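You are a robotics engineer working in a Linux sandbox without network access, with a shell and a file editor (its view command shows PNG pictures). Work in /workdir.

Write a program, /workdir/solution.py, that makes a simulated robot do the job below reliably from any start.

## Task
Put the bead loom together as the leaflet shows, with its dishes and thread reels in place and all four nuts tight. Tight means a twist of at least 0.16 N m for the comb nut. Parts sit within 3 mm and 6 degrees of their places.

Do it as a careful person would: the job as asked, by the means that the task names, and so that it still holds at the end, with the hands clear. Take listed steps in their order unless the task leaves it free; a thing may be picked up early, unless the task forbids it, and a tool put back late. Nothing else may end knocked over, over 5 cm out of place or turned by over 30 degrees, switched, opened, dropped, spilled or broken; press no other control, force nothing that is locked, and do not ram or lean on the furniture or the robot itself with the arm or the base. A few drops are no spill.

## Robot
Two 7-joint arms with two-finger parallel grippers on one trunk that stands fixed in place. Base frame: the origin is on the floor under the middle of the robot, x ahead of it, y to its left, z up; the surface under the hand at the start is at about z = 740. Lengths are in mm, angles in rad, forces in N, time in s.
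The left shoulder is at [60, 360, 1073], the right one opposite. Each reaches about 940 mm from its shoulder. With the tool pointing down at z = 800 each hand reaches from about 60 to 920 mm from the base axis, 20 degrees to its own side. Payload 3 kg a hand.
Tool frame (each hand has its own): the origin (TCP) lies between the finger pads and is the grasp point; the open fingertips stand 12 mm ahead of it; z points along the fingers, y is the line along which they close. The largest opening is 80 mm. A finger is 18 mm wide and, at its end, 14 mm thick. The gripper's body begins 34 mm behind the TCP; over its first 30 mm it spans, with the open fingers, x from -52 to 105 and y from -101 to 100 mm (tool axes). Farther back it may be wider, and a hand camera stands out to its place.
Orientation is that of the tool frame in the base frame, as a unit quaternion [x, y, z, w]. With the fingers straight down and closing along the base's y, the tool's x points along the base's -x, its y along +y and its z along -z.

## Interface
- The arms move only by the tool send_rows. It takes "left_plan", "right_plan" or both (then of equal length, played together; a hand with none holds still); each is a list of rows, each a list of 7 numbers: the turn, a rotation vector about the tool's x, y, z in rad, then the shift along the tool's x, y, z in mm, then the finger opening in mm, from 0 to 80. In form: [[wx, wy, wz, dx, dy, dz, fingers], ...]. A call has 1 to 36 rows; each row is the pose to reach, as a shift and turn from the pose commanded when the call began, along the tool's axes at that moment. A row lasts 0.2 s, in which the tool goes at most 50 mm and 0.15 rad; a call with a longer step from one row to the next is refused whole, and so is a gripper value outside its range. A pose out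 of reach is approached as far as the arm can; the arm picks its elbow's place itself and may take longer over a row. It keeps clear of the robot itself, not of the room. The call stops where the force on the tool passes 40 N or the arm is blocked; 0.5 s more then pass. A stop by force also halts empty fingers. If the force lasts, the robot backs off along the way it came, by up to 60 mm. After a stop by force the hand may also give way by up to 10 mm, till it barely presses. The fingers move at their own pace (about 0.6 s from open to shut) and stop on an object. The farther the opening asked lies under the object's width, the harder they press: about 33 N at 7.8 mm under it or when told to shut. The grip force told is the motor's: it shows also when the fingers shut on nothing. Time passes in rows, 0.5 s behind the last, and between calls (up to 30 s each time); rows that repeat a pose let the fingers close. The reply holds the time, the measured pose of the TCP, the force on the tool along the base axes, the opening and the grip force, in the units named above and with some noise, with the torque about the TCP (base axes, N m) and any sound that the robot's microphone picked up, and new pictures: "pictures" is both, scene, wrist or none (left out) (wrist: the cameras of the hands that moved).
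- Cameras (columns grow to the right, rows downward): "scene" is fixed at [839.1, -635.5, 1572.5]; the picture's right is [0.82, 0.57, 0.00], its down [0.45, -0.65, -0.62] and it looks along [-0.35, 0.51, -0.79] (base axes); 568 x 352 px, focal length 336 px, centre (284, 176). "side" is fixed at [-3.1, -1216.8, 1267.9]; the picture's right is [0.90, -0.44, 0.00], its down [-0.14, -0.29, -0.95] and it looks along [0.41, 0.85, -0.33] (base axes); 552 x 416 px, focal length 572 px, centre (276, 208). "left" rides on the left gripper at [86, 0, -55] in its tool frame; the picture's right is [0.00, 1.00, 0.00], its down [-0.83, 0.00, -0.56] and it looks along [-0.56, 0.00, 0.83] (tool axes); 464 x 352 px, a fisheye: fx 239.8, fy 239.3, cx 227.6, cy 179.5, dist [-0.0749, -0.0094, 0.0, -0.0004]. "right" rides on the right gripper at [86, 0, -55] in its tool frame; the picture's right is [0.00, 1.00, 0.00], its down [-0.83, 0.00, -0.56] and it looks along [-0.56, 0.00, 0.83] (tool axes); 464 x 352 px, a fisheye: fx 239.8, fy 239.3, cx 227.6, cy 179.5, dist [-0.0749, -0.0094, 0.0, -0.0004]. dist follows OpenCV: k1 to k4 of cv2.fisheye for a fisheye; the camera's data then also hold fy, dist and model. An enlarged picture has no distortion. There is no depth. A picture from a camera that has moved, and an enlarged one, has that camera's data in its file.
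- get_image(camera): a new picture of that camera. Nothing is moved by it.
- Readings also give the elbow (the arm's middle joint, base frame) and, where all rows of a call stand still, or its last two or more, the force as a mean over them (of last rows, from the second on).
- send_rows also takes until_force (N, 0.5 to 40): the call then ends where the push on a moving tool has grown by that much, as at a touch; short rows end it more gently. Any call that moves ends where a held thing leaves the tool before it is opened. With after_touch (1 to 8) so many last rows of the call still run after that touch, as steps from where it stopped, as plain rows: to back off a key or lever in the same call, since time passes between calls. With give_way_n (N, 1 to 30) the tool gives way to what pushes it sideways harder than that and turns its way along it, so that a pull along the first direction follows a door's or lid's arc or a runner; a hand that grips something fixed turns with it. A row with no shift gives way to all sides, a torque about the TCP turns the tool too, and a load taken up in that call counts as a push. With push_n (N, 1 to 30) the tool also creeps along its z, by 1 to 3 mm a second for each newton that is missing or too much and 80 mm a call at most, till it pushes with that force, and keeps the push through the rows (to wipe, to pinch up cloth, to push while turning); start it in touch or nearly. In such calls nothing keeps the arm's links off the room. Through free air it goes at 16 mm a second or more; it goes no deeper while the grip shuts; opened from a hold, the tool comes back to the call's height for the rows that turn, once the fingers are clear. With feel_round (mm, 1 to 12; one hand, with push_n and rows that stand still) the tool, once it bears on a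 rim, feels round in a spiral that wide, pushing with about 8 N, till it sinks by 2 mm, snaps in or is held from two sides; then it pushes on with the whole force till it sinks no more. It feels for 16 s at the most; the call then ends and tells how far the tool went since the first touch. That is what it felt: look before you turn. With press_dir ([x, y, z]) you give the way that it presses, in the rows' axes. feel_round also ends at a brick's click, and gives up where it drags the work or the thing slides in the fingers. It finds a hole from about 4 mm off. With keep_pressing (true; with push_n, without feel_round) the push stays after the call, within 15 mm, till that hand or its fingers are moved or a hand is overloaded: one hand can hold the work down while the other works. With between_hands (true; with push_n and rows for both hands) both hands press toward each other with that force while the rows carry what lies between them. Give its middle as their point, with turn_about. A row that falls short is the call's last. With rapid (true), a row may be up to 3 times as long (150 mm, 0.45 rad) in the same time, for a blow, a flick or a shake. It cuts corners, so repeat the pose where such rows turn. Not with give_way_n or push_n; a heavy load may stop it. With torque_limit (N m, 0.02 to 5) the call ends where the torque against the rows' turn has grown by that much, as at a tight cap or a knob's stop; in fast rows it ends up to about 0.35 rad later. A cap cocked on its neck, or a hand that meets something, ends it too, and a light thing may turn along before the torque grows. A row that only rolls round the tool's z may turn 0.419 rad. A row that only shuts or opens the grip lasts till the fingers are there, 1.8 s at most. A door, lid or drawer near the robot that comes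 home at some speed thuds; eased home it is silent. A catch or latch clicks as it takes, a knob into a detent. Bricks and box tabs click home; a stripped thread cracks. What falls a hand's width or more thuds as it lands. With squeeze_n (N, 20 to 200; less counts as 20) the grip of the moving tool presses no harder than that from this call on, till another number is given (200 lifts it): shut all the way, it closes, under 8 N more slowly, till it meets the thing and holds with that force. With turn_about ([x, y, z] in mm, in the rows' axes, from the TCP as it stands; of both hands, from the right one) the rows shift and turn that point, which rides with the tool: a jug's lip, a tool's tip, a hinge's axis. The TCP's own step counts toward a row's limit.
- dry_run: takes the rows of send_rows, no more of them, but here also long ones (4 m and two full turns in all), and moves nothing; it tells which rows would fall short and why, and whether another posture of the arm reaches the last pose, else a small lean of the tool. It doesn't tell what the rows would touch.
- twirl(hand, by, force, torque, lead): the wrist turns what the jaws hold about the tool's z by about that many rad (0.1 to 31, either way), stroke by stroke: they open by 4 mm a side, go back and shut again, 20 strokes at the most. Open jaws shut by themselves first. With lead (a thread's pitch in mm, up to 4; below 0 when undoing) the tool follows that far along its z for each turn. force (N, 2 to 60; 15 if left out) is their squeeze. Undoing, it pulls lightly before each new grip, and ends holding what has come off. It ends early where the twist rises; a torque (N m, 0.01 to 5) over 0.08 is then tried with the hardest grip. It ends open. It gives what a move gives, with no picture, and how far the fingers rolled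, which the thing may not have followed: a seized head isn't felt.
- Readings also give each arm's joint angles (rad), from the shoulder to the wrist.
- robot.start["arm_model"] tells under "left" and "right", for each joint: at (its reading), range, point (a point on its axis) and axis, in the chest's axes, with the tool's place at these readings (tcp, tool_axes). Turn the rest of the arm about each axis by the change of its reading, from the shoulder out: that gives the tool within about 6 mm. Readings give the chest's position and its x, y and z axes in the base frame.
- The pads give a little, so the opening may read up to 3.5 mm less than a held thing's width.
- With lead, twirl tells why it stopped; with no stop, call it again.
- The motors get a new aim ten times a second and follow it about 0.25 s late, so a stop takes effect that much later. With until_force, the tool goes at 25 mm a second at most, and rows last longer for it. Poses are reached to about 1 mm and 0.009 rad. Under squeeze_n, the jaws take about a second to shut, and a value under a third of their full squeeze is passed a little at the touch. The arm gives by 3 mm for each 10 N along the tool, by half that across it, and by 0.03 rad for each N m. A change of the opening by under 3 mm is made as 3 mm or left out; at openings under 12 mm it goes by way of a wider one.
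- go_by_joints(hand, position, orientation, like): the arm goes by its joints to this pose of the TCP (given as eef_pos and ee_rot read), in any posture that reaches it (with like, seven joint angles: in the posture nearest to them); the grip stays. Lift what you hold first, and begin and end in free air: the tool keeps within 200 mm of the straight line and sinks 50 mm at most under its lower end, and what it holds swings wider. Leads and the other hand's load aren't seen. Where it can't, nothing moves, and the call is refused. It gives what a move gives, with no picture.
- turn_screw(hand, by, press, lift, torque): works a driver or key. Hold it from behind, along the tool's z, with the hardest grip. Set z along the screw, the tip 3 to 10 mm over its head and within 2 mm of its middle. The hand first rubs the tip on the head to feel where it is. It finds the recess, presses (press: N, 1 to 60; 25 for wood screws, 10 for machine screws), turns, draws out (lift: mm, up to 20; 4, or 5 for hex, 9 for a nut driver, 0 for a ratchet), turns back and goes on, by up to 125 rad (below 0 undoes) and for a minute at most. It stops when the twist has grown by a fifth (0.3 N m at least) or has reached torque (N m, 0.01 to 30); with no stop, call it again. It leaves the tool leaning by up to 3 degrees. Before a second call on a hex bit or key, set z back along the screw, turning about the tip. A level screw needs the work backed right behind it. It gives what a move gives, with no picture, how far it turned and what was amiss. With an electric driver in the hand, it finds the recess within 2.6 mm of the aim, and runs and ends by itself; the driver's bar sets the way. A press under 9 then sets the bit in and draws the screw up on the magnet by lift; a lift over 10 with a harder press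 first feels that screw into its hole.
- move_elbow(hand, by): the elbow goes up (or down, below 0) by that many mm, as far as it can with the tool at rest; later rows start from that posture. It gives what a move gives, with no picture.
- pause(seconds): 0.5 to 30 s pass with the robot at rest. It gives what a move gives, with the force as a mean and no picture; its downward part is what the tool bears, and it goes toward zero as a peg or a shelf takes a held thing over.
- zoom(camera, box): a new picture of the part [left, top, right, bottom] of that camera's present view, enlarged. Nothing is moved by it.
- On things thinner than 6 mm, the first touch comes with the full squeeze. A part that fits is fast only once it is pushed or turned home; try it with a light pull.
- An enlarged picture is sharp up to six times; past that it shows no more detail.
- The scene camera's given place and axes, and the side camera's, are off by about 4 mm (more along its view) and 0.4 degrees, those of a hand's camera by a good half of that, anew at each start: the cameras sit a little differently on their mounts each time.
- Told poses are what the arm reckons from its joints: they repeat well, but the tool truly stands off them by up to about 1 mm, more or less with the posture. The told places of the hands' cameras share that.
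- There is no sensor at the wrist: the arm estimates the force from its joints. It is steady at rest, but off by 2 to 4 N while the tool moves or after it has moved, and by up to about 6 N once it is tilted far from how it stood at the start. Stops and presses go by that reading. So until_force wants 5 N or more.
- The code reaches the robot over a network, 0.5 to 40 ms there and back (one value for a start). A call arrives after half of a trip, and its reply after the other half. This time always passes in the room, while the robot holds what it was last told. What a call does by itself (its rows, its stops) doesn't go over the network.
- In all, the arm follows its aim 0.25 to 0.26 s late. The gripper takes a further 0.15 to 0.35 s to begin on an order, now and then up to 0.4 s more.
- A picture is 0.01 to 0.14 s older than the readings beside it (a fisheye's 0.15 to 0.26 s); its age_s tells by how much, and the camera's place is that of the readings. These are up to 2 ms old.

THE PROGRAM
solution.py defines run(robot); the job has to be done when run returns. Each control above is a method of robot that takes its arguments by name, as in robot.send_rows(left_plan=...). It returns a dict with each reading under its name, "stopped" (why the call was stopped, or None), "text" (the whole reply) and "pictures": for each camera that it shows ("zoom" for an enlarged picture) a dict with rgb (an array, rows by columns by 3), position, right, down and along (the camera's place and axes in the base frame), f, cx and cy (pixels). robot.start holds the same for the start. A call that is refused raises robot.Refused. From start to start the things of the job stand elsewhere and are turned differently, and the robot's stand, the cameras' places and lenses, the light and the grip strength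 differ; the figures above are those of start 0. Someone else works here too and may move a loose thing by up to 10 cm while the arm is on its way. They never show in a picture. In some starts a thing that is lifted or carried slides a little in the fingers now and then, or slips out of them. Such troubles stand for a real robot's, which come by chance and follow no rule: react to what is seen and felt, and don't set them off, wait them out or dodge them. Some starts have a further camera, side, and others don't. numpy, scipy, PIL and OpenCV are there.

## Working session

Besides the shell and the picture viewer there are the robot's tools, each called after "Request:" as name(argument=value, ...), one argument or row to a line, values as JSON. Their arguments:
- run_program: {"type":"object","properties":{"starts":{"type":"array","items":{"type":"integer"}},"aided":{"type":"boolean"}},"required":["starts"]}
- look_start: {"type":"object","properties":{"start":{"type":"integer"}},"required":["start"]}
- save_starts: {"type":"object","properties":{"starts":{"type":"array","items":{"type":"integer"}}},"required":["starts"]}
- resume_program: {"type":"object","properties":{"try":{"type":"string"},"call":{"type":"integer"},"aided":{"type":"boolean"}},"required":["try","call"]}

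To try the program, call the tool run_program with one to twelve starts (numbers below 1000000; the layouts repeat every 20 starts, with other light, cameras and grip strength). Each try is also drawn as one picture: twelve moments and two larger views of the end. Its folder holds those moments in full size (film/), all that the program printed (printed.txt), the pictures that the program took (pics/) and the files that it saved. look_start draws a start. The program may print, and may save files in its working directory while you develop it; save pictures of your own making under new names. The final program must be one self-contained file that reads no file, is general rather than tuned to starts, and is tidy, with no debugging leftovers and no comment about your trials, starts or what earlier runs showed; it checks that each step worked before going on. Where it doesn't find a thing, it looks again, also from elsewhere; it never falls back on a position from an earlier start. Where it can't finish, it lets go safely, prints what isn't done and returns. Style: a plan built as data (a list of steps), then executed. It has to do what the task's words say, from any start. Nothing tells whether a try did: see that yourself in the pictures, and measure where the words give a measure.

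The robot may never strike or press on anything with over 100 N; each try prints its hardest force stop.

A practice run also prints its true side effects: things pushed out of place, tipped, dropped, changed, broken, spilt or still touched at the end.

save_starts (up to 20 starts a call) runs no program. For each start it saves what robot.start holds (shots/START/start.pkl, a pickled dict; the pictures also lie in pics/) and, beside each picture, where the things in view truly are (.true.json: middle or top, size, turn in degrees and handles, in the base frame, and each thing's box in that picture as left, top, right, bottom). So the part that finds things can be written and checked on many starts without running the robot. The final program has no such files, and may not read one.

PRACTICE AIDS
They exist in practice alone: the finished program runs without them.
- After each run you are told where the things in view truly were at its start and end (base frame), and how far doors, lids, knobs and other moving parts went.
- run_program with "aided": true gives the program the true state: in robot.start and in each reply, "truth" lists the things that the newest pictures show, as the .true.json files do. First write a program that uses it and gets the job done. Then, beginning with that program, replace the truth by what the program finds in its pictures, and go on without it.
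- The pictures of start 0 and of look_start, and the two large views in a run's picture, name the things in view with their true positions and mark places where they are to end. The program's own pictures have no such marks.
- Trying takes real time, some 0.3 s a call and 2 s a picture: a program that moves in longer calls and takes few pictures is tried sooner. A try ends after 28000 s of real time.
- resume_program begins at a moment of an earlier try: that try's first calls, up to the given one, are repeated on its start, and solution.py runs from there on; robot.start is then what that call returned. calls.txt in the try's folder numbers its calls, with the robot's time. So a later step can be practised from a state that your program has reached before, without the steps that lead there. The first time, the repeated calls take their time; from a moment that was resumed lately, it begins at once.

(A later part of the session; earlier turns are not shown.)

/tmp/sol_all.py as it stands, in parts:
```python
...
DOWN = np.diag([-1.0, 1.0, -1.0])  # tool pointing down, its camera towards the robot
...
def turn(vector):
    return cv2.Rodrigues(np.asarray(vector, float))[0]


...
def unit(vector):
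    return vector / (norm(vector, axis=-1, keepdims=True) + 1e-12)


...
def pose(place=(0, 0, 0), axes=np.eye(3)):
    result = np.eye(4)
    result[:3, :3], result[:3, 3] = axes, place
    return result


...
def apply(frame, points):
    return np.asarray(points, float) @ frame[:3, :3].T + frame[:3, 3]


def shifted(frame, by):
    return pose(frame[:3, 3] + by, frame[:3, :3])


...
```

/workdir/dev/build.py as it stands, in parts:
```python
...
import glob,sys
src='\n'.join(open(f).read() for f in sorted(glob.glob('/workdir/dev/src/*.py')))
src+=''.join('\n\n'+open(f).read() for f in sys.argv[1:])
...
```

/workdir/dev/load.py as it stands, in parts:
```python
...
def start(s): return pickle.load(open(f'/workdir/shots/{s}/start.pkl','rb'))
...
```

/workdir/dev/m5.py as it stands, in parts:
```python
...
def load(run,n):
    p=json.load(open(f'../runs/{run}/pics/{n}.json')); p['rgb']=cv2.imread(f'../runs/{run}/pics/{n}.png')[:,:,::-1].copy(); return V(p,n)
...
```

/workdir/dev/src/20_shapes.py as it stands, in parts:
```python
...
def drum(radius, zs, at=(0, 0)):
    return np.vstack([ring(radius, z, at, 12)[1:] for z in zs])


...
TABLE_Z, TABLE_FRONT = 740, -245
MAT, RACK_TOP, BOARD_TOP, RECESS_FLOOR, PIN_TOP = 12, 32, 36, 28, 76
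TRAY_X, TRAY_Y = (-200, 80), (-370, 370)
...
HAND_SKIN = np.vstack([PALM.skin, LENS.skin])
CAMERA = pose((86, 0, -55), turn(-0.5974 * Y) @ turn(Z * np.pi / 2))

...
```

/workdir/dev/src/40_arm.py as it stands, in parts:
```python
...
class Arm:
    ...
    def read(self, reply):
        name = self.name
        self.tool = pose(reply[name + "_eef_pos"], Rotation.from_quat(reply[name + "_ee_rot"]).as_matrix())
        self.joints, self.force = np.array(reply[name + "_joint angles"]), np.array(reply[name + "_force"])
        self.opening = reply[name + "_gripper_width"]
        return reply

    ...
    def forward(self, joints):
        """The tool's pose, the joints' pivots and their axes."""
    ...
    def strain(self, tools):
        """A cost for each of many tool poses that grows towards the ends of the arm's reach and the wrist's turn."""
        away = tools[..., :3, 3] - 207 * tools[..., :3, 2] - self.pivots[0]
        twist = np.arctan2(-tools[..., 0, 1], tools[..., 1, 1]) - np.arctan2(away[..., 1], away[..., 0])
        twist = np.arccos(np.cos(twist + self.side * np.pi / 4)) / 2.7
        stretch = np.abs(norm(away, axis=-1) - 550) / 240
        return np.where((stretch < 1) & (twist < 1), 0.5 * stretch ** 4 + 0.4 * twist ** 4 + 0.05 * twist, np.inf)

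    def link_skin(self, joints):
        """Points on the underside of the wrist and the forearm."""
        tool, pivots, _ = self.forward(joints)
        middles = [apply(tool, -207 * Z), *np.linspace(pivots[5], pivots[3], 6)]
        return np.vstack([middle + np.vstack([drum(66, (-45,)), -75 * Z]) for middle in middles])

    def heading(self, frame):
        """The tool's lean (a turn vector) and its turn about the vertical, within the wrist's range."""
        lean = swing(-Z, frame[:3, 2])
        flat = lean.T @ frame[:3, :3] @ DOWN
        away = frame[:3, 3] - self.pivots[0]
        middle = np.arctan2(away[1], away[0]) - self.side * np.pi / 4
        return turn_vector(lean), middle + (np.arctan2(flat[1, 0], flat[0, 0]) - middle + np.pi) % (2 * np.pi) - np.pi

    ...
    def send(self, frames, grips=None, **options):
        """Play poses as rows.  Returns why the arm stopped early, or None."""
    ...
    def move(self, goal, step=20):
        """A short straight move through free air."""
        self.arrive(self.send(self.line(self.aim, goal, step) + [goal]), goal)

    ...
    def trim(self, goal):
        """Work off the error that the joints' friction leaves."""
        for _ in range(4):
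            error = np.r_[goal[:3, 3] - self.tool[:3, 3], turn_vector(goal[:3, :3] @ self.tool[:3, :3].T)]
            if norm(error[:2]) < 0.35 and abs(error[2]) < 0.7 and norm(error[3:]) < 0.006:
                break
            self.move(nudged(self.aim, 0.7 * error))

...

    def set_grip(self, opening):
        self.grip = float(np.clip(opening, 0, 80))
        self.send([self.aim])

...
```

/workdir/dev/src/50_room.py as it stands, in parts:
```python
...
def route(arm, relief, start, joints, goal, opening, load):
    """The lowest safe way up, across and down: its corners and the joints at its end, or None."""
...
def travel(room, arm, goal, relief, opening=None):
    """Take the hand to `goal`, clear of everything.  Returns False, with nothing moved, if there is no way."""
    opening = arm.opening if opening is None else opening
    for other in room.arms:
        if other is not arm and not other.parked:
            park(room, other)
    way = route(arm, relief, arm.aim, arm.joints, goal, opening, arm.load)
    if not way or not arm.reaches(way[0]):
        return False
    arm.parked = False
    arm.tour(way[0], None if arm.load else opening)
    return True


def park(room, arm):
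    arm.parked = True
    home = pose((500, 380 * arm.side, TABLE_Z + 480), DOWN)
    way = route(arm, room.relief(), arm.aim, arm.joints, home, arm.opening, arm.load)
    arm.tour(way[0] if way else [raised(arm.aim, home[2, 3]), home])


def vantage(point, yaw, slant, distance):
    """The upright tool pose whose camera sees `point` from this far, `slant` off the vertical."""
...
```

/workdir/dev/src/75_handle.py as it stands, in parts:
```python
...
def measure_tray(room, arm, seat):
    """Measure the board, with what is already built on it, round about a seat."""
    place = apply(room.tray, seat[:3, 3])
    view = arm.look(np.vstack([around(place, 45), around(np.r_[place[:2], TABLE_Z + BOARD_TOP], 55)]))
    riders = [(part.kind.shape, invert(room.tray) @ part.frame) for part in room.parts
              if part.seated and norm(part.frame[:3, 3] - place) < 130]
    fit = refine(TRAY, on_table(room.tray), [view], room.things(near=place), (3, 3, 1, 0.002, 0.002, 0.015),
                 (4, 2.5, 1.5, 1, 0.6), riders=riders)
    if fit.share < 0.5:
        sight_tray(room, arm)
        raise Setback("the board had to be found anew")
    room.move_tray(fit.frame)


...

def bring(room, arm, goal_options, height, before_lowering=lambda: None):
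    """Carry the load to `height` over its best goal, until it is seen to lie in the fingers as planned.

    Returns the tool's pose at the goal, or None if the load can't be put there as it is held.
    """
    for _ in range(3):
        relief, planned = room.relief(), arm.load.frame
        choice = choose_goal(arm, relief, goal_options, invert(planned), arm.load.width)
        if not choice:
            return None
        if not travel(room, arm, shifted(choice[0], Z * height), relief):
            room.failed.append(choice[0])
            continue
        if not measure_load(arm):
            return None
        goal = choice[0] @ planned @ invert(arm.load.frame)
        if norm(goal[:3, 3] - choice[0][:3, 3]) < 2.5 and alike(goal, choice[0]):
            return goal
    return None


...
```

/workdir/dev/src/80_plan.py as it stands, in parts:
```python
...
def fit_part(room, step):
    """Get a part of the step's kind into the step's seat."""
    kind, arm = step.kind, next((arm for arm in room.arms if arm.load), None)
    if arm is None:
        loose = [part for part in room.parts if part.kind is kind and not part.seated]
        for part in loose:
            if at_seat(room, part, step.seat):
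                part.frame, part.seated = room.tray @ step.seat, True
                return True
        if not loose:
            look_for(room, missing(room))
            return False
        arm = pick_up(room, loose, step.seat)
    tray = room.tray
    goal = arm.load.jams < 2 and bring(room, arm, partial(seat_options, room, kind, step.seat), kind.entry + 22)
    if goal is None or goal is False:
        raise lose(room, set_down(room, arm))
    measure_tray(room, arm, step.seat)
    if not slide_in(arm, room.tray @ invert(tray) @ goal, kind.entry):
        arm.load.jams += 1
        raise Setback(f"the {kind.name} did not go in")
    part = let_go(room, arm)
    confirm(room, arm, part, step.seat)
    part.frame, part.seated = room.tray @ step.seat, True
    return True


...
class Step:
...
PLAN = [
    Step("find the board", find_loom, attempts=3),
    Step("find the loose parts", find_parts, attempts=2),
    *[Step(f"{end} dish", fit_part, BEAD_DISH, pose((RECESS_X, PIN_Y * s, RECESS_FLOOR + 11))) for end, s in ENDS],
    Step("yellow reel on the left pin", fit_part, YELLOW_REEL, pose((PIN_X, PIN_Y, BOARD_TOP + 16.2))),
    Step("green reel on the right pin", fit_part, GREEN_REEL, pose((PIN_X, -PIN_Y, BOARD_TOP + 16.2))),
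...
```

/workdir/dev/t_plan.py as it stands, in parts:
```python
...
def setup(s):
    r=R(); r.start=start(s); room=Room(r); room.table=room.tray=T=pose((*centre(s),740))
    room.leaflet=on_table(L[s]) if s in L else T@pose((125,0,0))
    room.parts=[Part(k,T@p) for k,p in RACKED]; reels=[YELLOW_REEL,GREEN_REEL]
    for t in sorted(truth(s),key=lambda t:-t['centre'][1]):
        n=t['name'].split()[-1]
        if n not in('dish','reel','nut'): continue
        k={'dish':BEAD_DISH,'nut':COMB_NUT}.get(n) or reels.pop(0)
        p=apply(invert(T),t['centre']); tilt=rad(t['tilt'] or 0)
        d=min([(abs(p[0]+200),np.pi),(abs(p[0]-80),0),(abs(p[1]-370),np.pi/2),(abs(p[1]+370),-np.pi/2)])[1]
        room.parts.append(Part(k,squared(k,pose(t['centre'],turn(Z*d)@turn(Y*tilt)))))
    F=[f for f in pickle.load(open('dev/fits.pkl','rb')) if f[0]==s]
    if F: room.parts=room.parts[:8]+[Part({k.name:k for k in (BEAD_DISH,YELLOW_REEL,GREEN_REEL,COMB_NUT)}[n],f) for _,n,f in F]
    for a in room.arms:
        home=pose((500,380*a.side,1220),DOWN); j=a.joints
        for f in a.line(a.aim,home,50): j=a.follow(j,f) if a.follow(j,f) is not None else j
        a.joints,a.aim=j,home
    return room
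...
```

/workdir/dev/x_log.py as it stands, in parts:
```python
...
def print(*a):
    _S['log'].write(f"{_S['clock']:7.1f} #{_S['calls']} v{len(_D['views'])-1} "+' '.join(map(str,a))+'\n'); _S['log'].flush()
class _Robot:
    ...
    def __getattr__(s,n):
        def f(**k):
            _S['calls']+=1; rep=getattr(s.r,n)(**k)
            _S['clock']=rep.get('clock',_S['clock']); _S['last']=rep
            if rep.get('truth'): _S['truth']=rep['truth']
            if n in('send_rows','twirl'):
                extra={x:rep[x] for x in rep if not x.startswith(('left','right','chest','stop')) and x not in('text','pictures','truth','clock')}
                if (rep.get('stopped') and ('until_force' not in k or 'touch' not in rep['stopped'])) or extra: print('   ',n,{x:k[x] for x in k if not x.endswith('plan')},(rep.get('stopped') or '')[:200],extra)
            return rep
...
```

```bash
cd /workdir; python - <<'E'
import re
def sub(f,a,b):
    p='dev/src/'+f; s=open(p).read(); assert s.count(a)==1,(f,a,s.count(a)); open(p,'w').write(s.replace(a,b))
sub('40_arm.py','''        """Points on the underside of the wrist and the forearm."""
        tool, pivots, _ = self.forward(joints)
        middles = [apply(tool, -207 * Z), *np.linspace(pivots[5], pivots[3], 6)]
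        return np.vstack([middle + np.vstack([drum(66, (-45,)), -75 * Z]) for middle in middles])
''','''        """Points round the wrist and the forearm."""
        tool, pivots, _ = self.forward(joints)
        middles = np.array([apply(tool, -WRIST * Z), *np.linspace(pivots[5], pivots[3], 6)])
        return (middles[:, None] + LINK_SKIN).reshape(-1, 3)
''')
sub('40_arm.py','- 207 * tools','- WRIST * tools')
sub('20_shapes.py','''CAMERA = pose''','''WRIST, LINK_SKIN = 207, np.vstack([-75 * Z, drum(66, (-45,)), drum(120, (100,))])
CAMERA = pose''')
sub('40_arm.py','''    def set_grip(self''','''    def lift_elbow(self):
        """Bring the elbow back up if the moves so far have swung it out to one side."""
        shoulder, elbow, wrist = self.forward(self.joints)[1][[0, 3, 5]]
        if abs((elbow - shoulder) @ unit(np.cross(wrist - shoulder, Z))) > 60:
            self.read(self.robot.move_elbow(hand=self.name, by=250))

    def set_grip(self''')
sub('50_room.py','''    way = route(arm, relief, arm.aim, arm.joints, goal, opening, arm.load)
    if not''','''    arm.lift_elbow()
    way = route(arm, relief, arm.aim, arm.joints, goal, opening, arm.load)
    if not''')
sub('50_room.py','''    arm.parked = True
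    home = pose((500, 380 * arm.side, TABLE_Z + 480), DOWN)
''','''    home = pose((500, arm.pivots[0, 1], TABLE_Z + 480), DOWN)
    arm.lift_elbow()
''')
sub('50_room.py','''home[2, 3]), home])
''','''home[2, 3]), home])
    arm.lift_elbow()
    arm.parked = True
''')
sub('75_handle.py','(3, 3, 1, 0.002, 0.002, 0.015)','(3, 3, 1, 0.001, 0.001, 0.002)')
sub('75_handle.py','goal_options, height, before_lowering=lambda: None)','goal_options, height)')
sub('20_shapes.py','12, 32, 36, 28, 76','12, 32, 36, 29, 76')
sub('80_plan.py','''    goal = arm.load.jams < 2 and bring(room, arm, partial(seat_options, room, kind, step.seat), kind.entry + 22)
    if goal is None or goal is False:''','''    goal = bring(room, arm, partial(seat_options, room, kind, step.seat), kind.entry + 22) if arm.load.jams < 2 else None
    if goal is None:''')

p='dev/x_log.py'; s=open(p).read()
s=s.replace('''            if n in('send_rows','twirl'):
                extra={x:rep[x] for x in rep if not x.startswith(('left','right','chest','stop')) and x not in('text','pictures','truth','clock')}
                if (rep.get('stopped') and ('until_force' not in k or 'touch' not in rep['stopped'])) or extra:''','''            if n not in('dry_run','zoom','get_image'):
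                extra={x:rep[x] for x in rep if not x.startswith(('left','right','chest','stop')) and x not in('text','pictures','truth','clock') and not(x.startswith('hardest') and _S.get(x)==rep[x])}
                _S.update({x:v for x,v in extra.items() if x.startswith('hardest')})
                if n=='move_elbow': print('    elbow',k['hand'],rep[k['hand']+'_elbow'])
                if (rep.get('stopped') and 'as much as was asked' not in rep['stopped']) or extra:''')
open(p,'w').write(s)
E
cat > dev/x_fast.py <<'E'
# development only: tighten one nut and measure the twist that frees it again
_t=[s for s in PLAN if s.action is tighten]
def _loosen(room,step):
    arm=next(a for a in room.arms if not a.parked); place=apply(room.tray@step.seat,15*Z)
    arm.set_grip(36); goal=pose(place,turn(Z*arm.heading(arm.tool)[1])@DOWN); arm.move(goal,5); arm.trim(goal); arm.set_grip(0)
    out=[]
    for i in range(14):
        arm.send([arm.aim@pose(axes=turn(-Z*0.012))]*2); out.append(_S['last'][arm.name+'_torque'][2])
    print('  loosen',out,arm.opening); arm.set_grip(36); arm.move(shifted(arm.aim,Z*50),10); return True
_old_run=run
def run(robot):
    keep=_t[int(robot.start['left_eef_pos'][0])%4]
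    PLAN[:]=[x for s in PLAN for x in ([s] if s.action is not tighten else [s,Step('loosen',_loosen,None,s.seat,1)] if s is keep else [])]
    _old_run(robot)
E
sed -i 's/pose((500,380\*a.side,1220),DOWN)/pose((500,360*a.side,1220),DOWN)/' dev/t_plan.py
python dev/build.py dev/x_log.py dev/x_fast.py; cd dev; time OMP_NUM_THREADS=1 python t_plan.py $(seq 0 19) > /tmp/plan.txt; grep -c FAIL /tmp/plan.txt; cut -c1-60 /tmp/plan.txt | head -3; grep -o -e '^[0-9]* ' -e '[a-z]*:[^ ]*~[^ ]*' -e 'FAIL[^]]*' -e 'MOVE' /tmp/plan.txt | tr '\n' ' '
```

```text
0
0 19s di:l0.6(18,8) di:r0.7(7,8) re:r0.8(0,0) re:l1.6(15,15)
1 20s di:l0.6(15,8) di:l1.0(0,0) re:l0.7(8,8) re:r1.2(8,8) c
2 24s di:r0.5(0,0) di:l0.6(0,0) re:l0.9(0,0) re:r0.5(0,0) ch
0  1  2  3  re:l2.2(45,29)~1[16]l0.4(0,0) nu:l1.3(0,0)~2[0]l2.5(23,51)~1[17]r0.4(0,0) 4  nu:r4.2(15,50)~1[25]l0.4(0,0) 5  MOVE 6  7  8  9  10  11  re:r3.0(38,28)~1[24]r0.4(0,0) 12  re:l1.1(15,15)~3[0]l1.8(23,51)~1[16]l0.5(8,8) MOVE 13  14  15  MOVE 16  17  18  re:r3.0(23,51)~1[16]l0.4(0,0) 19  
real	4m0.756s
user	6m57.759s
sys	0m47.033s
```

```bash
cd /workdir; nohup sh -c 'for i in 1 2 3 4 5 6; do sleep 200; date; ps -eo pcpu,rss,etime,args --sort=-pcpu | head -6 | cut -c1-140; done' > /tmp/ps.txt 2>&1 &
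```

```text
(no output)
```

Request:
run_program(
  starts=[3,4,5,11,12,15,18,1],
  aided=true,
)

```text
start 3: the program ran to its end; ended at 1190 s after 782 calls; force stops 0; side effects: none; picture: runs/014_start3/film.png
truly, at the start (base frame, mm): loom cheek middle [580.0, 203.0, 808.0], turned -90.0 degrees; loom cheek middle [580.0, 303.0, 808.0], turned -90.0 degrees; loom cheek middle [580.0, -232.0, 808.0], turned 90.0 degrees; loom cheek middle [580.0, -332.0, 808.0], turned 90.0 degrees; warp roller middle [425.0, 240.0, 772.0], turned 90.0 degrees; warp comb middle [425.0, 180.0, 768.0], turned -90.0 degrees; bead dish middle [358.0, -26.0, 763.0], turned 171.0 degrees; thread reel middle [307.0, -263.0, 753.0], turned -90.0 degrees; warp roller middle [425.0, -270.0, 772.0], turned 90.0 degrees; warp comb middle [425.0, -210.0, 768.0], turned -90.0 degrees; bead dish middle [322.0, -144.0, 757.0], turned 47.0 degrees; thread reel middle [418.0, -136.0, 768.0], turned 82.0 degrees; comb nut middle [671.0, 234.0, 747.0], turned -112.0 degrees; comb nut middle [586.0, 368.0, 751.0], turned -177.0 degrees; comb nut middle [660.0, -358.0, 747.0], turned 74.0 degrees; comb nut middle [315.0, -375.0, 747.0], turned -58.0 degrees
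truly, at the end (base frame, mm): loom cheek middle [587.0, 113.0, 812.0], turned -91.0 degrees; loom cheek middle [503.0, 113.0, 812.0], turned -90.0 degrees; loom cheek middle [587.0, -142.0, 812.0], turned 90.0 degrees; loom cheek middle [503.0, -142.0, 812.0], turned 90.0 degrees; warp roller middle [545.0, 127.0, 812.0], turned -90.0 degrees; warp comb middle [544.0, 97.0, 851.0], turned -90.0 degrees; bead dish middle [522.0, 20.0, 780.0], turned -159.0 degrees; thread reel middle [582.0, 20.0, 792.0], turned -111.0 degrees; warp roller middle [544.0, -157.0, 812.0], turned 90.0 degrees; warp comb middle [545.0, -127.0, 851.0], turned -90.0 degrees; bead dish middle [522.0, -48.0, 780.0], turned 165.0 degrees; thread reel middle [582.0, -48.0, 792.0], turned 37.0 degrees; comb nut middle [586.0, 98.0, 861.0], turned -67.0 degrees; comb nut middle [503.0, -127.0, 866.0], turned 106.0 degrees; comb nut middle [503.0, 98.0, 866.0], turned 75.0 degrees; comb nut middle [587.0, -127.0, 866.0], turned -42.0 degrees
4 setbacks;  1189.8 #782 v131 The loom is put together.

start 4: the program ran to its end; ended at 1136 s after 814 calls; force stops 0; side effects: none; picture: runs/014_start4/film.png
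truly, at the start (base frame, mm): loom cheek middle [530.0, 153.0, 808.0], turned -90.0 degrees; loom cheek middle [530.0, 253.0, 808.0], turned -90.0 degrees; loom cheek middle [530.0, -282.0, 808.0], turned 90.0 degrees; loom cheek middle [530.0, -382.0, 808.0], turned 90.0 degrees; warp roller middle [375.0, 190.0, 772.0], turned 90.0 degrees; warp comb middle [375.0, 130.0, 768.0], turned -90.0 degrees; bead dish middle [305.0, -99.0, 763.0], turned 98.0 degrees; thread reel middle [498.0, -461.0, 756.0], turned -65.0 degrees; warp roller middle [375.0, -320.0, 772.0], turned 90.0 degrees; warp comb middle [375.0, -260.0, 768.0], turned -90.0 degrees; bead dish middle [477.0, -294.0, 763.0], turned -155.0 degrees; thread reel middle [272.0, 259.0, 756.0], turned -132.0 degrees; comb nut middle [285.0, 95.0, 750.0], turned -28.0 degrees; comb nut middle [519.0, 341.0, 747.0], turned -43.0 degrees; comb nut middle [565.0, -421.0, 759.0], turned -141.0 degrees; comb nut middle [588.0, -348.0, 751.0], turned -97.0 degrees
truly, at the end (base frame, mm): loom cheek middle [537.0, 63.0, 812.0], turned -90.0 degrees; loom cheek middle [453.0, 63.0, 812.0], turned -90.0 degrees; loom cheek middle [537.0, -192.0, 812.0], turned 90.0 degrees; loom cheek middle [453.0, -192.0, 812.0], turned 90.0 degrees; warp roller middle [496.0, 77.0, 812.0], turned 90.0 degrees; warp comb middle [496.0, 48.0, 851.0], turned -90.0 degrees; bead dish middle [473.0, -31.0, 780.0], turned 141.0 degrees; thread reel middle [532.0, -31.0, 792.0], turned -140.0 degrees; warp roller middle [495.0, -207.0, 812.0], turned 90.0 degrees; warp comb middle [495.0, -177.0, 851.0], turned -90.0 degrees; bead dish middle [473.0, -98.0, 780.0], turned 86.0 degrees; thread reel middle [533.0, -98.0, 792.0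], turned 66.0 degrees; comb nut middle [285.0, 95.0, 750.0], turned -27.0 degrees; comb nut middle [519.0, 341.0, 747.0], turned -43.0 degrees; comb nut middle [565.0, -421.0, 759.0], turned -141.0 degrees; comb nut middle [588.0, -348.0, 751.0], turned -97.0 degrees
12 setbacks;  1136.0 #814 v166 Not done: right comb; far left nut on its stud; near left nut on its stud; near left nut tig

start 5: the program ran to its end; ended at 1447 s after 970 calls; force stops 0; side effects: none; picture: runs/014_start5/film.png
truly, at the start (base frame, mm): loom cheek middle [580.0, 253.0, 808.0], turned -90.0 degrees; loom cheek middle [580.0, 353.0, 808.0], turned -90.0 degrees; loom cheek middle [580.0, -182.0, 808.0], turned 90.0 degrees; loom cheek middle [580.0, -282.0, 808.0], turned 90.0 degrees; warp roller middle [425.0, 290.0, 772.0], turned 90.0 degrees; warp comb middle [425.0, 230.0, 768.0], turned -90.0 degrees; bead dish middle [406.0, 10.0, 763.0], turned 46.0 degrees; thread reel middle [365.0, -297.0, 768.0], turned -151.0 degrees; warp roller middle [425.0, -220.0, 772.0], turned 90.0 degrees; warp comb middle [425.0, -160.0, 768.0], turned -90.0 degrees; bead dish middle [336.0, 181.0, 760.0], turned -7.0 degrees; thread reel middle [324.0, 265.0, 756.0], turned -161.0 degrees; comb nut middle [404.0, 134.0, 759.0], turned 160.0 degrees; comb nut middle [452.0, 193.0, 759.0], turned -18.0 degrees; comb nut middle [541.0, -217.0, 759.0], turned 120.0 degrees; comb nut middle [359.0, -81.0, 759.0], turned -159.0 degrees
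truly, at the end (base frame, mm): loom cheek middle [591.0, 162.0, 812.0], turned -91.0 degrees; loom cheek middle [507.0, 163.0, 812.0], turned -90.0 degrees; loom cheek middle [589.0, -93.0, 812.0], turned 89.0 degrees; loom cheek middle [505.0, -92.0, 812.0], turned 90.0 degrees; warp roller middle [550.0, 176.0, 812.0], turned 89.0 degrees; warp comb middle [549.0, 147.0, 851.0], turned -90.0 degrees; bead dish middle [526.0, 68.0, 780.0], turned 73.0 degrees; thread reel middle [586.0, 69.0, 792.0], turned -147.0 degrees; warp roller middle [547.0, -107.0, 812.0], turned 89.0 degrees; warp comb middle [547.0, -77.0, 851.0], turned -91.0 degrees; bead dish middle [526.0, 1.0, 780.0], turned -127.0 degrees; thread reel middle [586.0, 1.0, 792.0], turned 49.0 degrees; comb nut middle [507.0, 147.0, 866.0], turned -170.0 degrees; comb nut middle [505.0, -77.0, 866.0], turned -35.0 degrees; comb nut middle [591.0, 146.0, 861.0], turned 35.0 degrees; comb nut middle [589.0, -78.0, 866.0], turned 140.0 degrees
9 setbacks;  1446.8 #970 v178 The loom is put together.

start 11: the program ran to its end; ended at 1299 s after 843 calls; force stops 0; side effects: none; picture: runs/014_start11/film.png
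truly, at the start (base frame, mm): loom cheek middle [630.0, 153.0, 808.0], turned -90.0 degrees; loom cheek middle [630.0, 253.0, 808.0], turned -90.0 degrees; loom cheek middle [630.0, -282.0, 808.0], turned 90.0 degrees; loom cheek middle [630.0, -382.0, 808.0], turned 90.0 degrees; warp roller middle [475.0, 190.0, 772.0], turned 90.0 degrees; warp comb middle [475.0, 130.0, 768.0], turned -90.0 degrees; bead dish middle [683.0, 193.0, 760.0], turned -15.0 degrees; thread reel middle [372.0, -132.0, 753.0], turned 94.0 degrees; warp roller middle [475.0, -320.0, 772.0], turned 90.0 degrees; warp comb middle [475.0, -260.0, 768.0], turned -90.0 degrees; bead dish middle [369.0, -2.0, 751.0], turned 88.0 degrees; thread reel middle [389.0, 342.0, 756.0], turned -166.0 degrees; comb nut middle [645.0, 330.0, 747.0], turned -144.0 degrees; comb nut middle [579.0, 220.0, 759.0], turned 112.0 degrees; comb nut middle [579.0, -268.0, 759.0], turned 52.0 degrees; comb nut middle [381.0, -177.0, 751.0], turned 85.0 degrees
truly, at the end (base frame, mm): loom cheek middle [637.0, 63.0, 812.0], turned -90.0 degrees; loom cheek middle [553.0, 63.0, 812.0], turned -90.0 degrees; loom cheek middle [637.0, -192.0, 812.0], turned 89.0 degrees; loom cheek middle [554.0, -192.0, 812.0], turned 90.0 degrees; warp roller middle [595.0, 77.0, 812.0], turned -90.0 degrees; warp comb middle [596.0, 47.0, 851.0], turned -91.0 degrees; bead dish middle [573.0, -98.0, 780.0], turned -58.0 degrees; thread reel middle [633.0, -30.0, 792.0], turned 147.0 degrees; warp roller middle [596.0, -207.0, 812.0], turned 90.0 degrees; warp comb middle [596.0, -177.0, 851.0], turned -90.0 degrees; bead dish middle [573.0, -30.0, 780.0], turned -32.0 degrees; thread reel middle [634.0, -98.0, 792.0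], turned 162.0 degrees; comb nut middle [553.0, 48.0, 866.0], turned 96.0 degrees; comb nut middle [637.0, 47.0, 866.0], turned 97.0 degrees; comb nut middle [637.0, -177.0, 861.0], turned -10.0 degrees; comb nut middle [554.0, -177.0, 866.0], turned -156.0 degrees
8 setbacks;  1299.0 #843 v146 The loom is put together.

start 12: the program ran to its end; ended at 1206 s after 810 calls; force stops 0; side effects: none; picture: runs/014_start12/film.png
truly, at the start (base frame, mm): loom cheek middle [680.0, 252.0, 808.0], turned -90.0 degrees; loom cheek middle [680.0, 352.0, 808.0], turned -90.0 degrees; loom cheek middle [680.0, -182.0, 808.0], turned 90.0 degrees; loom cheek middle [680.0, -282.0, 808.0], turned 90.0 degrees; warp roller middle [525.0, 290.0, 772.0], turned 90.0 degrees; warp comb middle [525.0, 230.0, 768.0], turned -90.0 degrees; bead dish middle [483.0, -24.0, 763.0], turned 105.0 degrees; thread reel middle [429.0, 112.0, 756.0], turned -60.0 degrees; warp roller middle [525.0, -220.0, 772.0], turned 90.0 degrees; warp comb middle [525.0, -160.0, 768.0], turned -90.0 degrees; bead dish middle [545.0, 158.0, 763.0], turned 93.0 degrees; thread reel middle [645.0, 432.0, 753.0], turned 179.0 degrees; comb nut middle [737.0, 205.0, 747.0], turned 53.0 degrees; comb nut middle [425.0, 374.0, 747.0], turned -21.0 degrees; comb nut middle [460.0, -89.0, 759.0], turned 32.0 degrees; comb nut middle [721.0, -217.0, 759.0], turned -120.0 degrees
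truly, at the end (base frame, mm): loom cheek middle [687.0, 163.0, 812.0], turned -90.0 degrees; loom cheek middle [603.0, 162.0, 812.0], turned -90.0 degrees; loom cheek middle [687.0, -92.0, 812.0], turned 90.0 degrees; loom cheek middle [603.0, -93.0, 812.0], turned 90.0 degrees; warp roller middle [646.0, 177.0, 812.0], turned -90.0 degrees; warp comb middle [645.0, 147.0, 851.0], turned -89.0 degrees; bead dish middle [623.0, 0.0, 780.0], turned 135.0 degrees; thread reel middle [683.0, 69.0, 792.0], turned -15.0 degrees; warp roller middle [645.0, -107.0, 812.0], turned 91.0 degrees; warp comb middle [645.0, -77.0, 851.0], turned -89.0 degrees; bead dish middle [624.0, 69.0, 780.0], turned 48.0 degrees; thread reel middle [684.0, 1.0, 792.0], turned 87.0 degrees; comb nut middle [687.0, 147.0, 861.0], turned -24.0 degrees; comb nut middle [603.0, -77.0, 866.0], turned -111.0 degrees; comb nut middle [603.0, 147.0, 866.0], turned 110.0 degrees; comb nut middle [687.0, -77.0, 866.0], turned 15.0 degrees
2 setbacks;  1206.0 #810 v145 The loom is put together.

start 15: the program ran to its end; ended at 1175 s after 729 calls; force stops 0; side effects: none; picture: runs/014_start15/film.png
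truly, at the start (base frame, mm): loom cheek middle [580.0, 203.0, 808.0], turned -90.0 degrees; loom cheek middle [580.0, 303.0, 808.0], turned -90.0 degrees; loom cheek middle [580.0, -232.0, 808.0], turned 90.0 degrees; loom cheek middle [580.0, -332.0, 808.0], turned 90.0 degrees; warp roller middle [425.0, 240.0, 772.0], turned 90.0 degrees; warp comb middle [425.0, 180.0, 768.0], turned -90.0 degrees; bead dish middle [349.0, 122.0, 763.0], turned -74.0 degrees; thread reel middle [419.0, -404.0, 756.0], turned 77.0 degrees; warp roller middle [425.0, -270.0, 772.0], turned 90.0 degrees; warp comb middle [425.0, -210.0, 768.0], turned -90.0 degrees; bead dish middle [635.0, -260.0, 759.0], turned 86.0 degrees; thread reel middle [327.0, -68.0, 756.0], turned 10.0 degrees; comb nut middle [542.0, 295.0, 759.0], turned 59.0 degrees; comb nut middle [546.0, 224.0, 759.0], turned -152.0 degrees; comb nut middle [575.0, -431.0, 747.0], turned 69.0 degrees; comb nut middle [334.0, -374.0, 751.0], turned -89.0 degrees
truly, at the end (base frame, mm): loom cheek middle [587.0, 113.0, 812.0], turned -90.0 degrees; loom cheek middle [503.0, 112.0, 812.0], turned -90.0 degrees; loom cheek middle [587.0, -143.0, 812.0], turned 90.0 degrees; loom cheek middle [503.0, -142.0, 812.0], turned 90.0 degrees; warp roller middle [545.0, 127.0, 812.0], turned -90.0 degrees; warp comb middle [545.0, 97.0, 851.0], turned -89.0 degrees; bead dish middle [523.0, 19.0, 780.0], turned -119.0 degrees; thread reel middle [582.0, 19.0, 792.0], turned 113.0 degrees; warp roller middle [545.0, -157.0, 812.0], turned 90.0 degrees; warp comb middle [545.0, -127.0, 851.0], turned -90.0 degrees; bead dish middle [523.0, -49.0, 780.0], turned 145.0 degrees; thread reel middle [583.0, -48.0, 792.0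], turned 36.0 degrees; comb nut middle [503.0, 97.0, 866.0], turned -16.0 degrees; comb nut middle [587.0, 97.0, 861.0], turned -8.0 degrees; comb nut middle [587.0, -127.0, 866.0], turned 99.0 degrees; comb nut middle [334.0, -374.0, 751.0], turned -89.0 degrees
12 setbacks;  1175.4 #729 v128 Not done: near right nut on its stud; hands clear

start 18: the program ran to its end; ended at 1181 s after 787 calls; force stops 0; side effects: none; picture: runs/014_start18/film.png
truly, at the start (base frame, mm): loom cheek middle [530.0, 153.0, 808.0], turned -90.0 degrees; loom cheek middle [530.0, 253.0, 808.0], turned -90.0 degrees; loom cheek middle [530.0, -282.0, 808.0], turned 90.0 degrees; loom cheek middle [530.0, -382.0, 808.0], turned 90.0 degrees; warp roller middle [375.0, 190.0, 772.0], turned 90.0 degrees; warp comb middle [375.0, 130.0, 768.0], turned -90.0 degrees; bead dish middle [363.0, -138.0, 763.0], turned -173.0 degrees; thread reel middle [488.0, -297.0, 768.0], turned 114.0 degrees; warp roller middle [375.0, -320.0, 772.0], turned 90.0 degrees; warp comb middle [375.0, -260.0, 768.0], turned -90.0 degrees; bead dish middle [382.0, 49.0, 763.0], turned 55.0 degrees; thread reel middle [329.0, 339.0, 753.0], turned -170.0 degrees; comb nut middle [514.0, 333.0, 747.0], turned 139.0 degrees; comb nut middle [470.0, 260.0, 759.0], turned -50.0 degrees; comb nut middle [488.0, -359.0, 759.0], turned 60.0 degrees; comb nut middle [281.0, -225.0, 747.0], turned 60.0 degrees
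truly, at the end (base frame, mm): loom cheek middle [537.0, 63.0, 812.0], turned -90.0 degrees; loom cheek middle [453.0, 63.0, 812.0], turned -90.0 degrees; loom cheek middle [537.0, -192.0, 812.0], turned 90.0 degrees; loom cheek middle [453.0, -192.0, 812.0], turned 90.0 degrees; warp roller middle [495.0, 77.0, 812.0], turned 90.0 degrees; warp comb middle [495.0, 47.0, 851.0], turned 91.0 degrees; bead dish middle [473.0, -100.0, 780.0], turned 171.0 degrees; thread reel middle [533.0, -32.0, 792.0], turned -36.0 degrees; warp roller middle [495.0, -206.0, 812.0], turned 90.0 degrees; warp comb middle [495.0, -177.0, 851.0], turned -90.0 degrees; bead dish middle [473.0, -32.0, 780.0], turned -21.0 degrees; thread reel middle [534.0, -99.0, 792.0], turned 48.0 degrees; comb nut middle [453.0, 47.0, 861.0], turned 138.0 degrees; comb nut middle [537.0, 47.0, 866.0], turned -95.0 degrees; comb nut middle [537.0, -177.0, 866.0], turned 119.0 degrees; comb nut middle [453.0, -177.0, 866.0], turned 148.0 degrees
2 setbacks;  1180.7 #787 v138 The loom is put together.

start 1: the program ran to its end; ended at 992 s after 661 calls; force stops 0; side effects: none; picture: runs/014_start1/film.png
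truly, at the start (base frame, mm): loom cheek middle [730.0, 253.0, 808.0], turned -90.0 degrees; loom cheek middle [730.0, 353.0, 808.0], turned -90.0 degrees; loom cheek middle [730.0, -182.0, 808.0], turned 90.0 degrees; loom cheek middle [730.0, -282.0, 808.0], turned 90.0 degrees; warp roller middle [575.0, 290.0, 772.0], turned 90.0 degrees; warp comb middle [575.0, 230.0, 768.0], turned -90.0 degrees; bead dish middle [470.0, 344.0, 751.0], turned -23.0 degrees; thread reel middle [470.0, -325.0, 756.0], turned 141.0 degrees; warp roller middle [575.0, -220.0, 772.0], turned 90.0 degrees; warp comb middle [575.0, -160.0, 768.0], turned -90.0 degrees; bead dish middle [480.0, 45.0, 758.0], turned 70.0 degrees; thread reel middle [595.0, -96.0, 768.0], turned 74.0 degrees; comb nut middle [567.0, 430.0, 747.0], turned 151.0 degrees; comb nut middle [805.0, 377.0, 747.0], turned -158.0 degrees; comb nut middle [530.0, -75.0, 759.0], turned -71.0 degrees; comb nut middle [672.0, -222.0, 759.0], turned -88.0 degrees
truly, at the end (base frame, mm): loom cheek middle [737.0, 163.0, 812.0], turned -90.0 degrees; loom cheek middle [653.0, 163.0, 812.0], turned -90.0 degrees; loom cheek middle [737.0, -92.0, 812.0], turned 90.0 degrees; loom cheek middle [653.0, -92.0, 812.0], turned 90.0 degrees; warp roller middle [696.0, 177.0, 812.0], turned 90.0 degrees; warp comb middle [696.0, 147.0, 851.0], turned -91.0 degrees; bead dish middle [673.0, 2.0, 780.0], turned -84.0 degrees; thread reel middle [733.0, 69.0, 792.0], turned -52.0 degrees; warp roller middle [695.0, -106.0, 812.0], turned 90.0 degrees; warp comb middle [695.0, -76.0, 851.0], turned 90.0 degrees; bead dish middle [673.0, 70.0, 780.0], turned -170.0 degrees; thread reel middle [733.0, 2.0, 792.0], turned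 89.0 degrees; comb nut middle [653.0, 147.0, 866.0], turned -118.0 degrees; comb nut middle [653.0, -77.0, 861.0], turned 130.0 degrees; comb nut middle [737.0, 147.0, 866.0], turned -41.0 degrees; comb nut middle [737.0, -77.0, 866.0], turned -88.0 degrees
0 setbacks;   991.7 #661 v116 The loom is put together.
```

```bash
cd /workdir; head -16 /tmp/ps.txt; cat > dev/tr.sh <<'E'
#!/bin/sh
# setbacks and oddities of runs: tr.sh 014
for d in /workdir/runs/$1*; do echo "## $d $(grep '== hands' $d/log.txt | sed 's/.*real/real/')"; grep -v -E ' v-?[0-9]+ (== |  (take|held|refit|inhand|tray|slide True|confirm|identify|set down|  elbow)|calibrated|leaflet)' $d/log.txt | cut -c1-${2:-170} | awk '{k=$0; sub(/^ *[0-9.]+ #[0-9]+ v[0-9]+/,"",k); if(k!=p) print; else n++; p=k} END{if(n) print "(+" n " repeats)"}'; done
E
chmod +x dev/tr.sh; dev/tr.sh 014
```

```text
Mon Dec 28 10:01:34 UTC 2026
%CPU   RSS     ELAPSED COMMAND
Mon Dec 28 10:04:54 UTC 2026
%CPU   RSS     ELAPSED COMMAND
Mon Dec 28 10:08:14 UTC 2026
%CPU   RSS     ELAPSED COMMAND
## /workdir/runs/014_start1 real 1229 cpu 87
  866.5 #633 v115     twirl {'hand': 'left', 'by': 25, 'force': 20, 'torque': 0.24, 'lead': 0.8}  {'fingers rolled': 18.675, 'strokes': 7}
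  927.3 #635 v115     twirl {'hand': 'left', 'by': 25, 'force': 20, 'torque': 0.24, 'lead': 0.8}  {'fingers rolled': 15.708, 'strokes': 6}
  964.1 #638 v115     twirl {'hand': 'left', 'by': 25, 'force': 20, 'torque': 0.24, 'lead': 0.8} the twist at the wrist rose to the torque asked for {'fingers rolled': 3.
  984.8 #658 v116   loosen [-0.07, -0.1, -0.11, -0.07, -0.13, -0.16, -0.17, -0.18, -0.19, -0.27, -0.24, -0.3, -0.35, -0.33] 22.1
  991.7 #661 v116 The loom is put together.
## /workdir/runs/014_start11 real 1557 cpu 133
  333.8 #233 v46 yellow reel on the left pin: the yellow reel has to be looked for
  337.3 #235 v46 yellow reel on the left pin: row 1 steps farther than a row can; nothing moved
  341.6 #236 v46     send_rows {} stopped in row 19 (left hand): the arm was blocked (forearm on something outside); the commanded pose is now the measured one {'the left
  342.9 #237 v46     move_elbow {'hand': 'left', 'by': 250}  {'the left forearm leant on something, up to 12 N': ''}
  426.2 #302 v58 yellow reel on the left pin: the yellow reel has to be looked for
  433.1 #304 v58     send_rows {} stopped in row 20 (left hand): the arm was blocked (forearm on something outside); the commanded pose is now the measured one {'the left
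  452.0 #315 v60     send_rows {} stopped in row 23 (left hand): the arm was blocked (forearm on something outside); the commanded pose is now the measured one {'the left
  452.0 #315 v60 yellow reel on the left pin: the left arm did not get where it should: stopped in row 23 (left hand): the arm was blocked (forearm on something outside);
  456.9 #316 v60     move_elbow {'hand': 'left', 'by': 250}  {'the left forearm leant on something, up to 8 N': ''}
  459.4 #317 v60     send_rows {} stopped in row 6 (left hand): the arm was blocked (forearm on something outside); the commanded pose is now the measured one {'the left 
  459.4 #317 v60 yellow reel on the left pin: the left arm did not get where it should: stopped in row 6 (left hand): the arm was blocked (forearm on something outside); 
  465.1 #319 v60     send_rows {} stopped in row 5 (left hand): the arm was blocked; the commanded pose is now the measured one {'the left forearm leant on something, up 
  465.1 #319 v60 yellow reel on the left pin: the left arm did not get where it should: stopped in row 5 (left hand): the arm was blocked; the commanded pose is now the m
  469.4 #320 v60     move_elbow {'hand': 'left', 'by': 250}  {'the left forearm leant on something, up to 6 N': ''}
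  844.5 #619 v112 far left nut on its stud: the comb nut has to be looked for
  879.5 #653 v119     send_rows {} stopped in row 4 (left hand): the held thing left the tool; the commanded pose is now the measured one {}
  879.5 #653 v119 far left nut on its stud: the left arm did not get where it should: stopped in row 4 (left hand): the held thing left the tool; the commanded pose is no
 1093.6 #781 v140     twirl {'hand': 'right', 'by': 25, 'force': 20, 'torque': 0.24, 'lead': 0.8}  {'fingers rolled': 18.85, 'strokes': 7}
 1155.6 #783 v140     twirl {'hand': 'right', 'by': 25, 'force': 20, 'torque': 0.24, 'lead': 0.8}  {'fingers rolled': 15.533, 'strokes': 6}
 1226.7 #789 v140     twirl {'hand': 'right', 'by': 25, 'force': 20, 'torque': 0.24, 'lead': 0.8} the twist at the wrist rose to the torque asked for {'fingers rolled': 7
 1249.3 #811 v141   loosen [-0.07, -0.13, -0.1, -0.15, -0.11, -0.12, -0.16, -0.08, -0.09, -0.08, -0.13, -0.14, -0.18, -0.18] 21.9
 1299.0 #843 v146 The loom is put together.
## /workdir/runs/014_start12 real 1536 cpu 125
  459.5 #344 v72 green reel on the right pin: the green reel has to be looked for
  545.0 #402 v81 nuts out of the loom's way: the comb nut has to be looked for
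  947.2 #690 v129     twirl {'hand': 'left', 'by': 25, 'force': 20, 'torque': 0.24, 'lead': 0.8}  {'fingers rolled': 18.85, 'strokes': 7}
 1012.6 #694 v129     twirl {'hand': 'left', 'by': 25, 'force': 20, 'torque': 0.24, 'lead': 0.8}  {'fingers rolled': 15.533, 'strokes': 6}
 1070.3 #696 v129     twirl {'hand': 'left', 'by': 25, 'force': 20, 'torque': 0.24, 'lead': 0.8} the twist at the wrist rose to the torque asked for {'fingers rolled': 6.
 1090.5 #716 v130   loosen [0.18, 0.07, 0.06, 0.04, 0.02, 0.03, 0.04, 0.01, 0.0, -0.01, 0.1, 0.1, 0.11, 0.12] 22.0
 1206.0 #810 v145 The loom is put together.
## /workdir/runs/014_start15 real 1610 cpu 107
  390.0 #282 v57 nuts out of the loom's way: the comb nut has to be looked for
  802.7 #570 v105     twirl {'hand': 'left', 'by': 25, 'force': 20, 'torque': 0.24, 'lead': 0.8}  {'fingers rolled': 18.85, 'strokes': 7}
  864.5 #572 v105     twirl {'hand': 'left', 'by': 25, 'force': 20, 'torque': 0.24, 'lead': 0.8}  {'fingers rolled': 15.708, 'strokes': 6}
  935.0 #578 v105     twirl {'hand': 'left', 'by': 25, 'force': 20, 'torque': 0.24, 'lead': 0.8}  {'fingers rolled': 15.533, 'strokes': 6}
 1003.4 #580 v105     twirl {'hand': 'left', 'by': 25, 'force': 20, 'torque': 0.24, 'lead': 0.8}  {'fingers rolled': 15.708, 'strokes': 6}
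 1032.6 #583 v105     twirl {'hand': 'left', 'by': 25, 'force': 20, 'torque': 0.24, 'lead': 0.8} the twist at the wrist rose to the torque asked for {'fingers rolled': 1.
 1053.1 #603 v106   loosen [0.03, 0.04, -0.03, -0.05, -0.15, -0.18, -0.16, -0.17, -0.16, -0.13, -0.14, -0.13, -0.07, -0.09] 21.8
 1138.3 #673 v117 near right nut on its stud: the left hand does not get over the comb nut
 1175.4 #729 v128 Not done: near right nut on its stud; hands clear
(+11 repeats)
## /workdir/runs/014_start18 real 1442 cpu 119
  294.7 #210 v47     send_rows {} stopped in row 6 (left hand): the arm was blocked; the commanded pose is now the measured one {'the left forearm leant on something, up 
  329.5 #233 v52     send_rows {} stopped in row 12 (left hand): the arm was blocked (forearm on something outside); the commanded pose is now the measured one {'the left
  329.5 #233 v52 left dish: the left arm did not get where it should: stopped in row 12 (left hand): the arm was blocked (forearm on something outside); the commanded pos
  332.1 #234 v52     move_elbow {'hand': 'left', 'by': 250}  {'the left forearm leant on something, up to 10 N': ''}
  492.0 #355 v69 green reel on the right pin: the green reel has to be looked for
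  969.1 #694 v127     twirl {'hand': 'left', 'by': 25, 'force': 20, 'torque': 0.24, 'lead': 0.8}  {'fingers rolled': 18.85, 'strokes': 7}
 1031.0 #696 v127     twirl {'hand': 'left', 'by': 25, 'force': 20, 'torque': 0.24, 'lead': 0.8}  {'fingers rolled': 15.708, 'strokes': 6}
 1077.3 #702 v127     twirl {'hand': 'left', 'by': 25, 'force': 20, 'torque': 0.24, 'lead': 0.8} the twist at the wrist rose to the torque asked for {'fingers rolled': 3.
 1097.4 #722 v128   loosen [0.15, 0.15, 0.14, 0.16, 0.18, 0.15, 0.13, 0.14, 0.1, 0.11, 0.11, 0.09, 0.04, -0.04] 21.9
 1180.7 #787 v138 The loom is put together.
## /workdir/runs/014_start3 real 1369 cpu 120
  301.9 #215 v46 yellow reel on the left pin: the left hand does not get over the yellow reel
  336.4 #237 v48 yellow reel on the left pin: the yellow reel has to be looked for
  851.4 #595 v107     twirl {'hand': 'left', 'by': 25, 'force': 20, 'torque': 0.24, 'lead': 0.8}  {'fingers rolled': 18.85, 'strokes': 7}
  918.9 #601 v107     twirl {'hand': 'left', 'by': 25, 'force': 20, 'torque': 0.24, 'lead': 0.8}  {'fingers rolled': 15.708, 'strokes': 6}
  960.6 #607 v107     twirl {'hand': 'left', 'by': 25, 'force': 20, 'torque': 0.24, 'lead': 0.8} the twist at the wrist rose to the torque asked for {'fingers rolled': 3.
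  980.8 #627 v108   loosen [0.01, -0.07, -0.09, -0.08, -0.03, 0.11, 0.07, -0.09, -0.09, -0.16, -0.09, -0.19, -0.28, -0.3] 21.8
 1089.0 #710 v120 near right nut on its stud: the comb nut has to be looked for
 1189.8 #782 v131 The loom is put together.
(+1 repeats)
## /workdir/runs/014_start4 real 1151 cpu 245
  259.4 #182 v40     send_rows {} stopped in row 5 (left hand): the held thing left the tool; the commanded pose is now the measured one {}
  259.4 #182 v40 left dish: the left arm did not get where it should: stopped in row 5 (left hand): the held thing left the tool; the commanded pose is now the measured o
  711.1 #550 v102 right comb: the warp comb has to be looked for
 1136.0 #814 v166 Not done: right comb; far left nut on its stud; near left nut on its stud; near left nut tight; loosen; far right nut on its stud; near right nut on its
(+11 repeats)
## /workdir/runs/014_start5 real 1871 cpu 202
  434.3 #298 v62     send_rows {'push_n': 10, 'feel_round': 3, 'press_dir': [-0.21507275187166958, -0.0067057116543988715, 0.9765750072746873]} stopped in row 3 (left han
  434.3 #298 v62   slide False [ 2.67  0.98 32.22] F [-0.4 -0.8  0.3] calls 8
  434.3 #298 v62 yellow reel on the left pin: the yellow reel did not go in
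  535.9 #367 v73 nuts out of the loom's way: the comb nut has to be looked for
  562.6 #385 v77 far left cheek: the loom cheek has to be looked for
  629.4 #436 v87 near left cheek: the loom cheek has to be looked for
  695.0 #482 v97 far right cheek: the loom cheek has to be looked for
  744.6 #520 v103     send_rows {'push_n': 10, 'feel_round': 3, 'press_dir': [-0.009888620484428373, -0.004271131849940234, 0.9999419846259258]} stopped in row 3 (right h
  748.5 #524 v104 far right cheek: the loom cheek has to be looked for
  838.9 #602 v118 left roller: the warp roller has to be looked for
 1026.3 #751 v143 far left nut on its stud: the comb nut has to be looked for
 1147.2 #802 v151     twirl {'hand': 'left', 'by': 25, 'force': 20, 'torque': 0.24, 'lead': 0.8}  {'fingers rolled': 19.024, 'strokes': 7}
 1211.2 #806 v151     twirl {'hand': 'left', 'by': 25, 'force': 20, 'torque': 0.24, 'lead': 0.8}  {'fingers rolled': 15.708, 'strokes': 6}
 1251.3 #812 v151     twirl {'hand': 'left', 'by': 25, 'force': 20, 'torque': 0.24, 'lead': 0.8} the twist at the wrist rose to the torque asked for {'fingers rolled': 3.
 1271.9 #832 v152   loosen [-0.16, -0.18, -0.2, -0.2, -0.19, -0.24, -0.2, -0.22, -0.22, -0.21, -0.26, -0.22, -0.2, -0.19] 21.8
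 1343.8 #894 v162 near right nut on its stud: the comb nut has to be looked for
 1446.8 #970 v178 The loom is put together.
```

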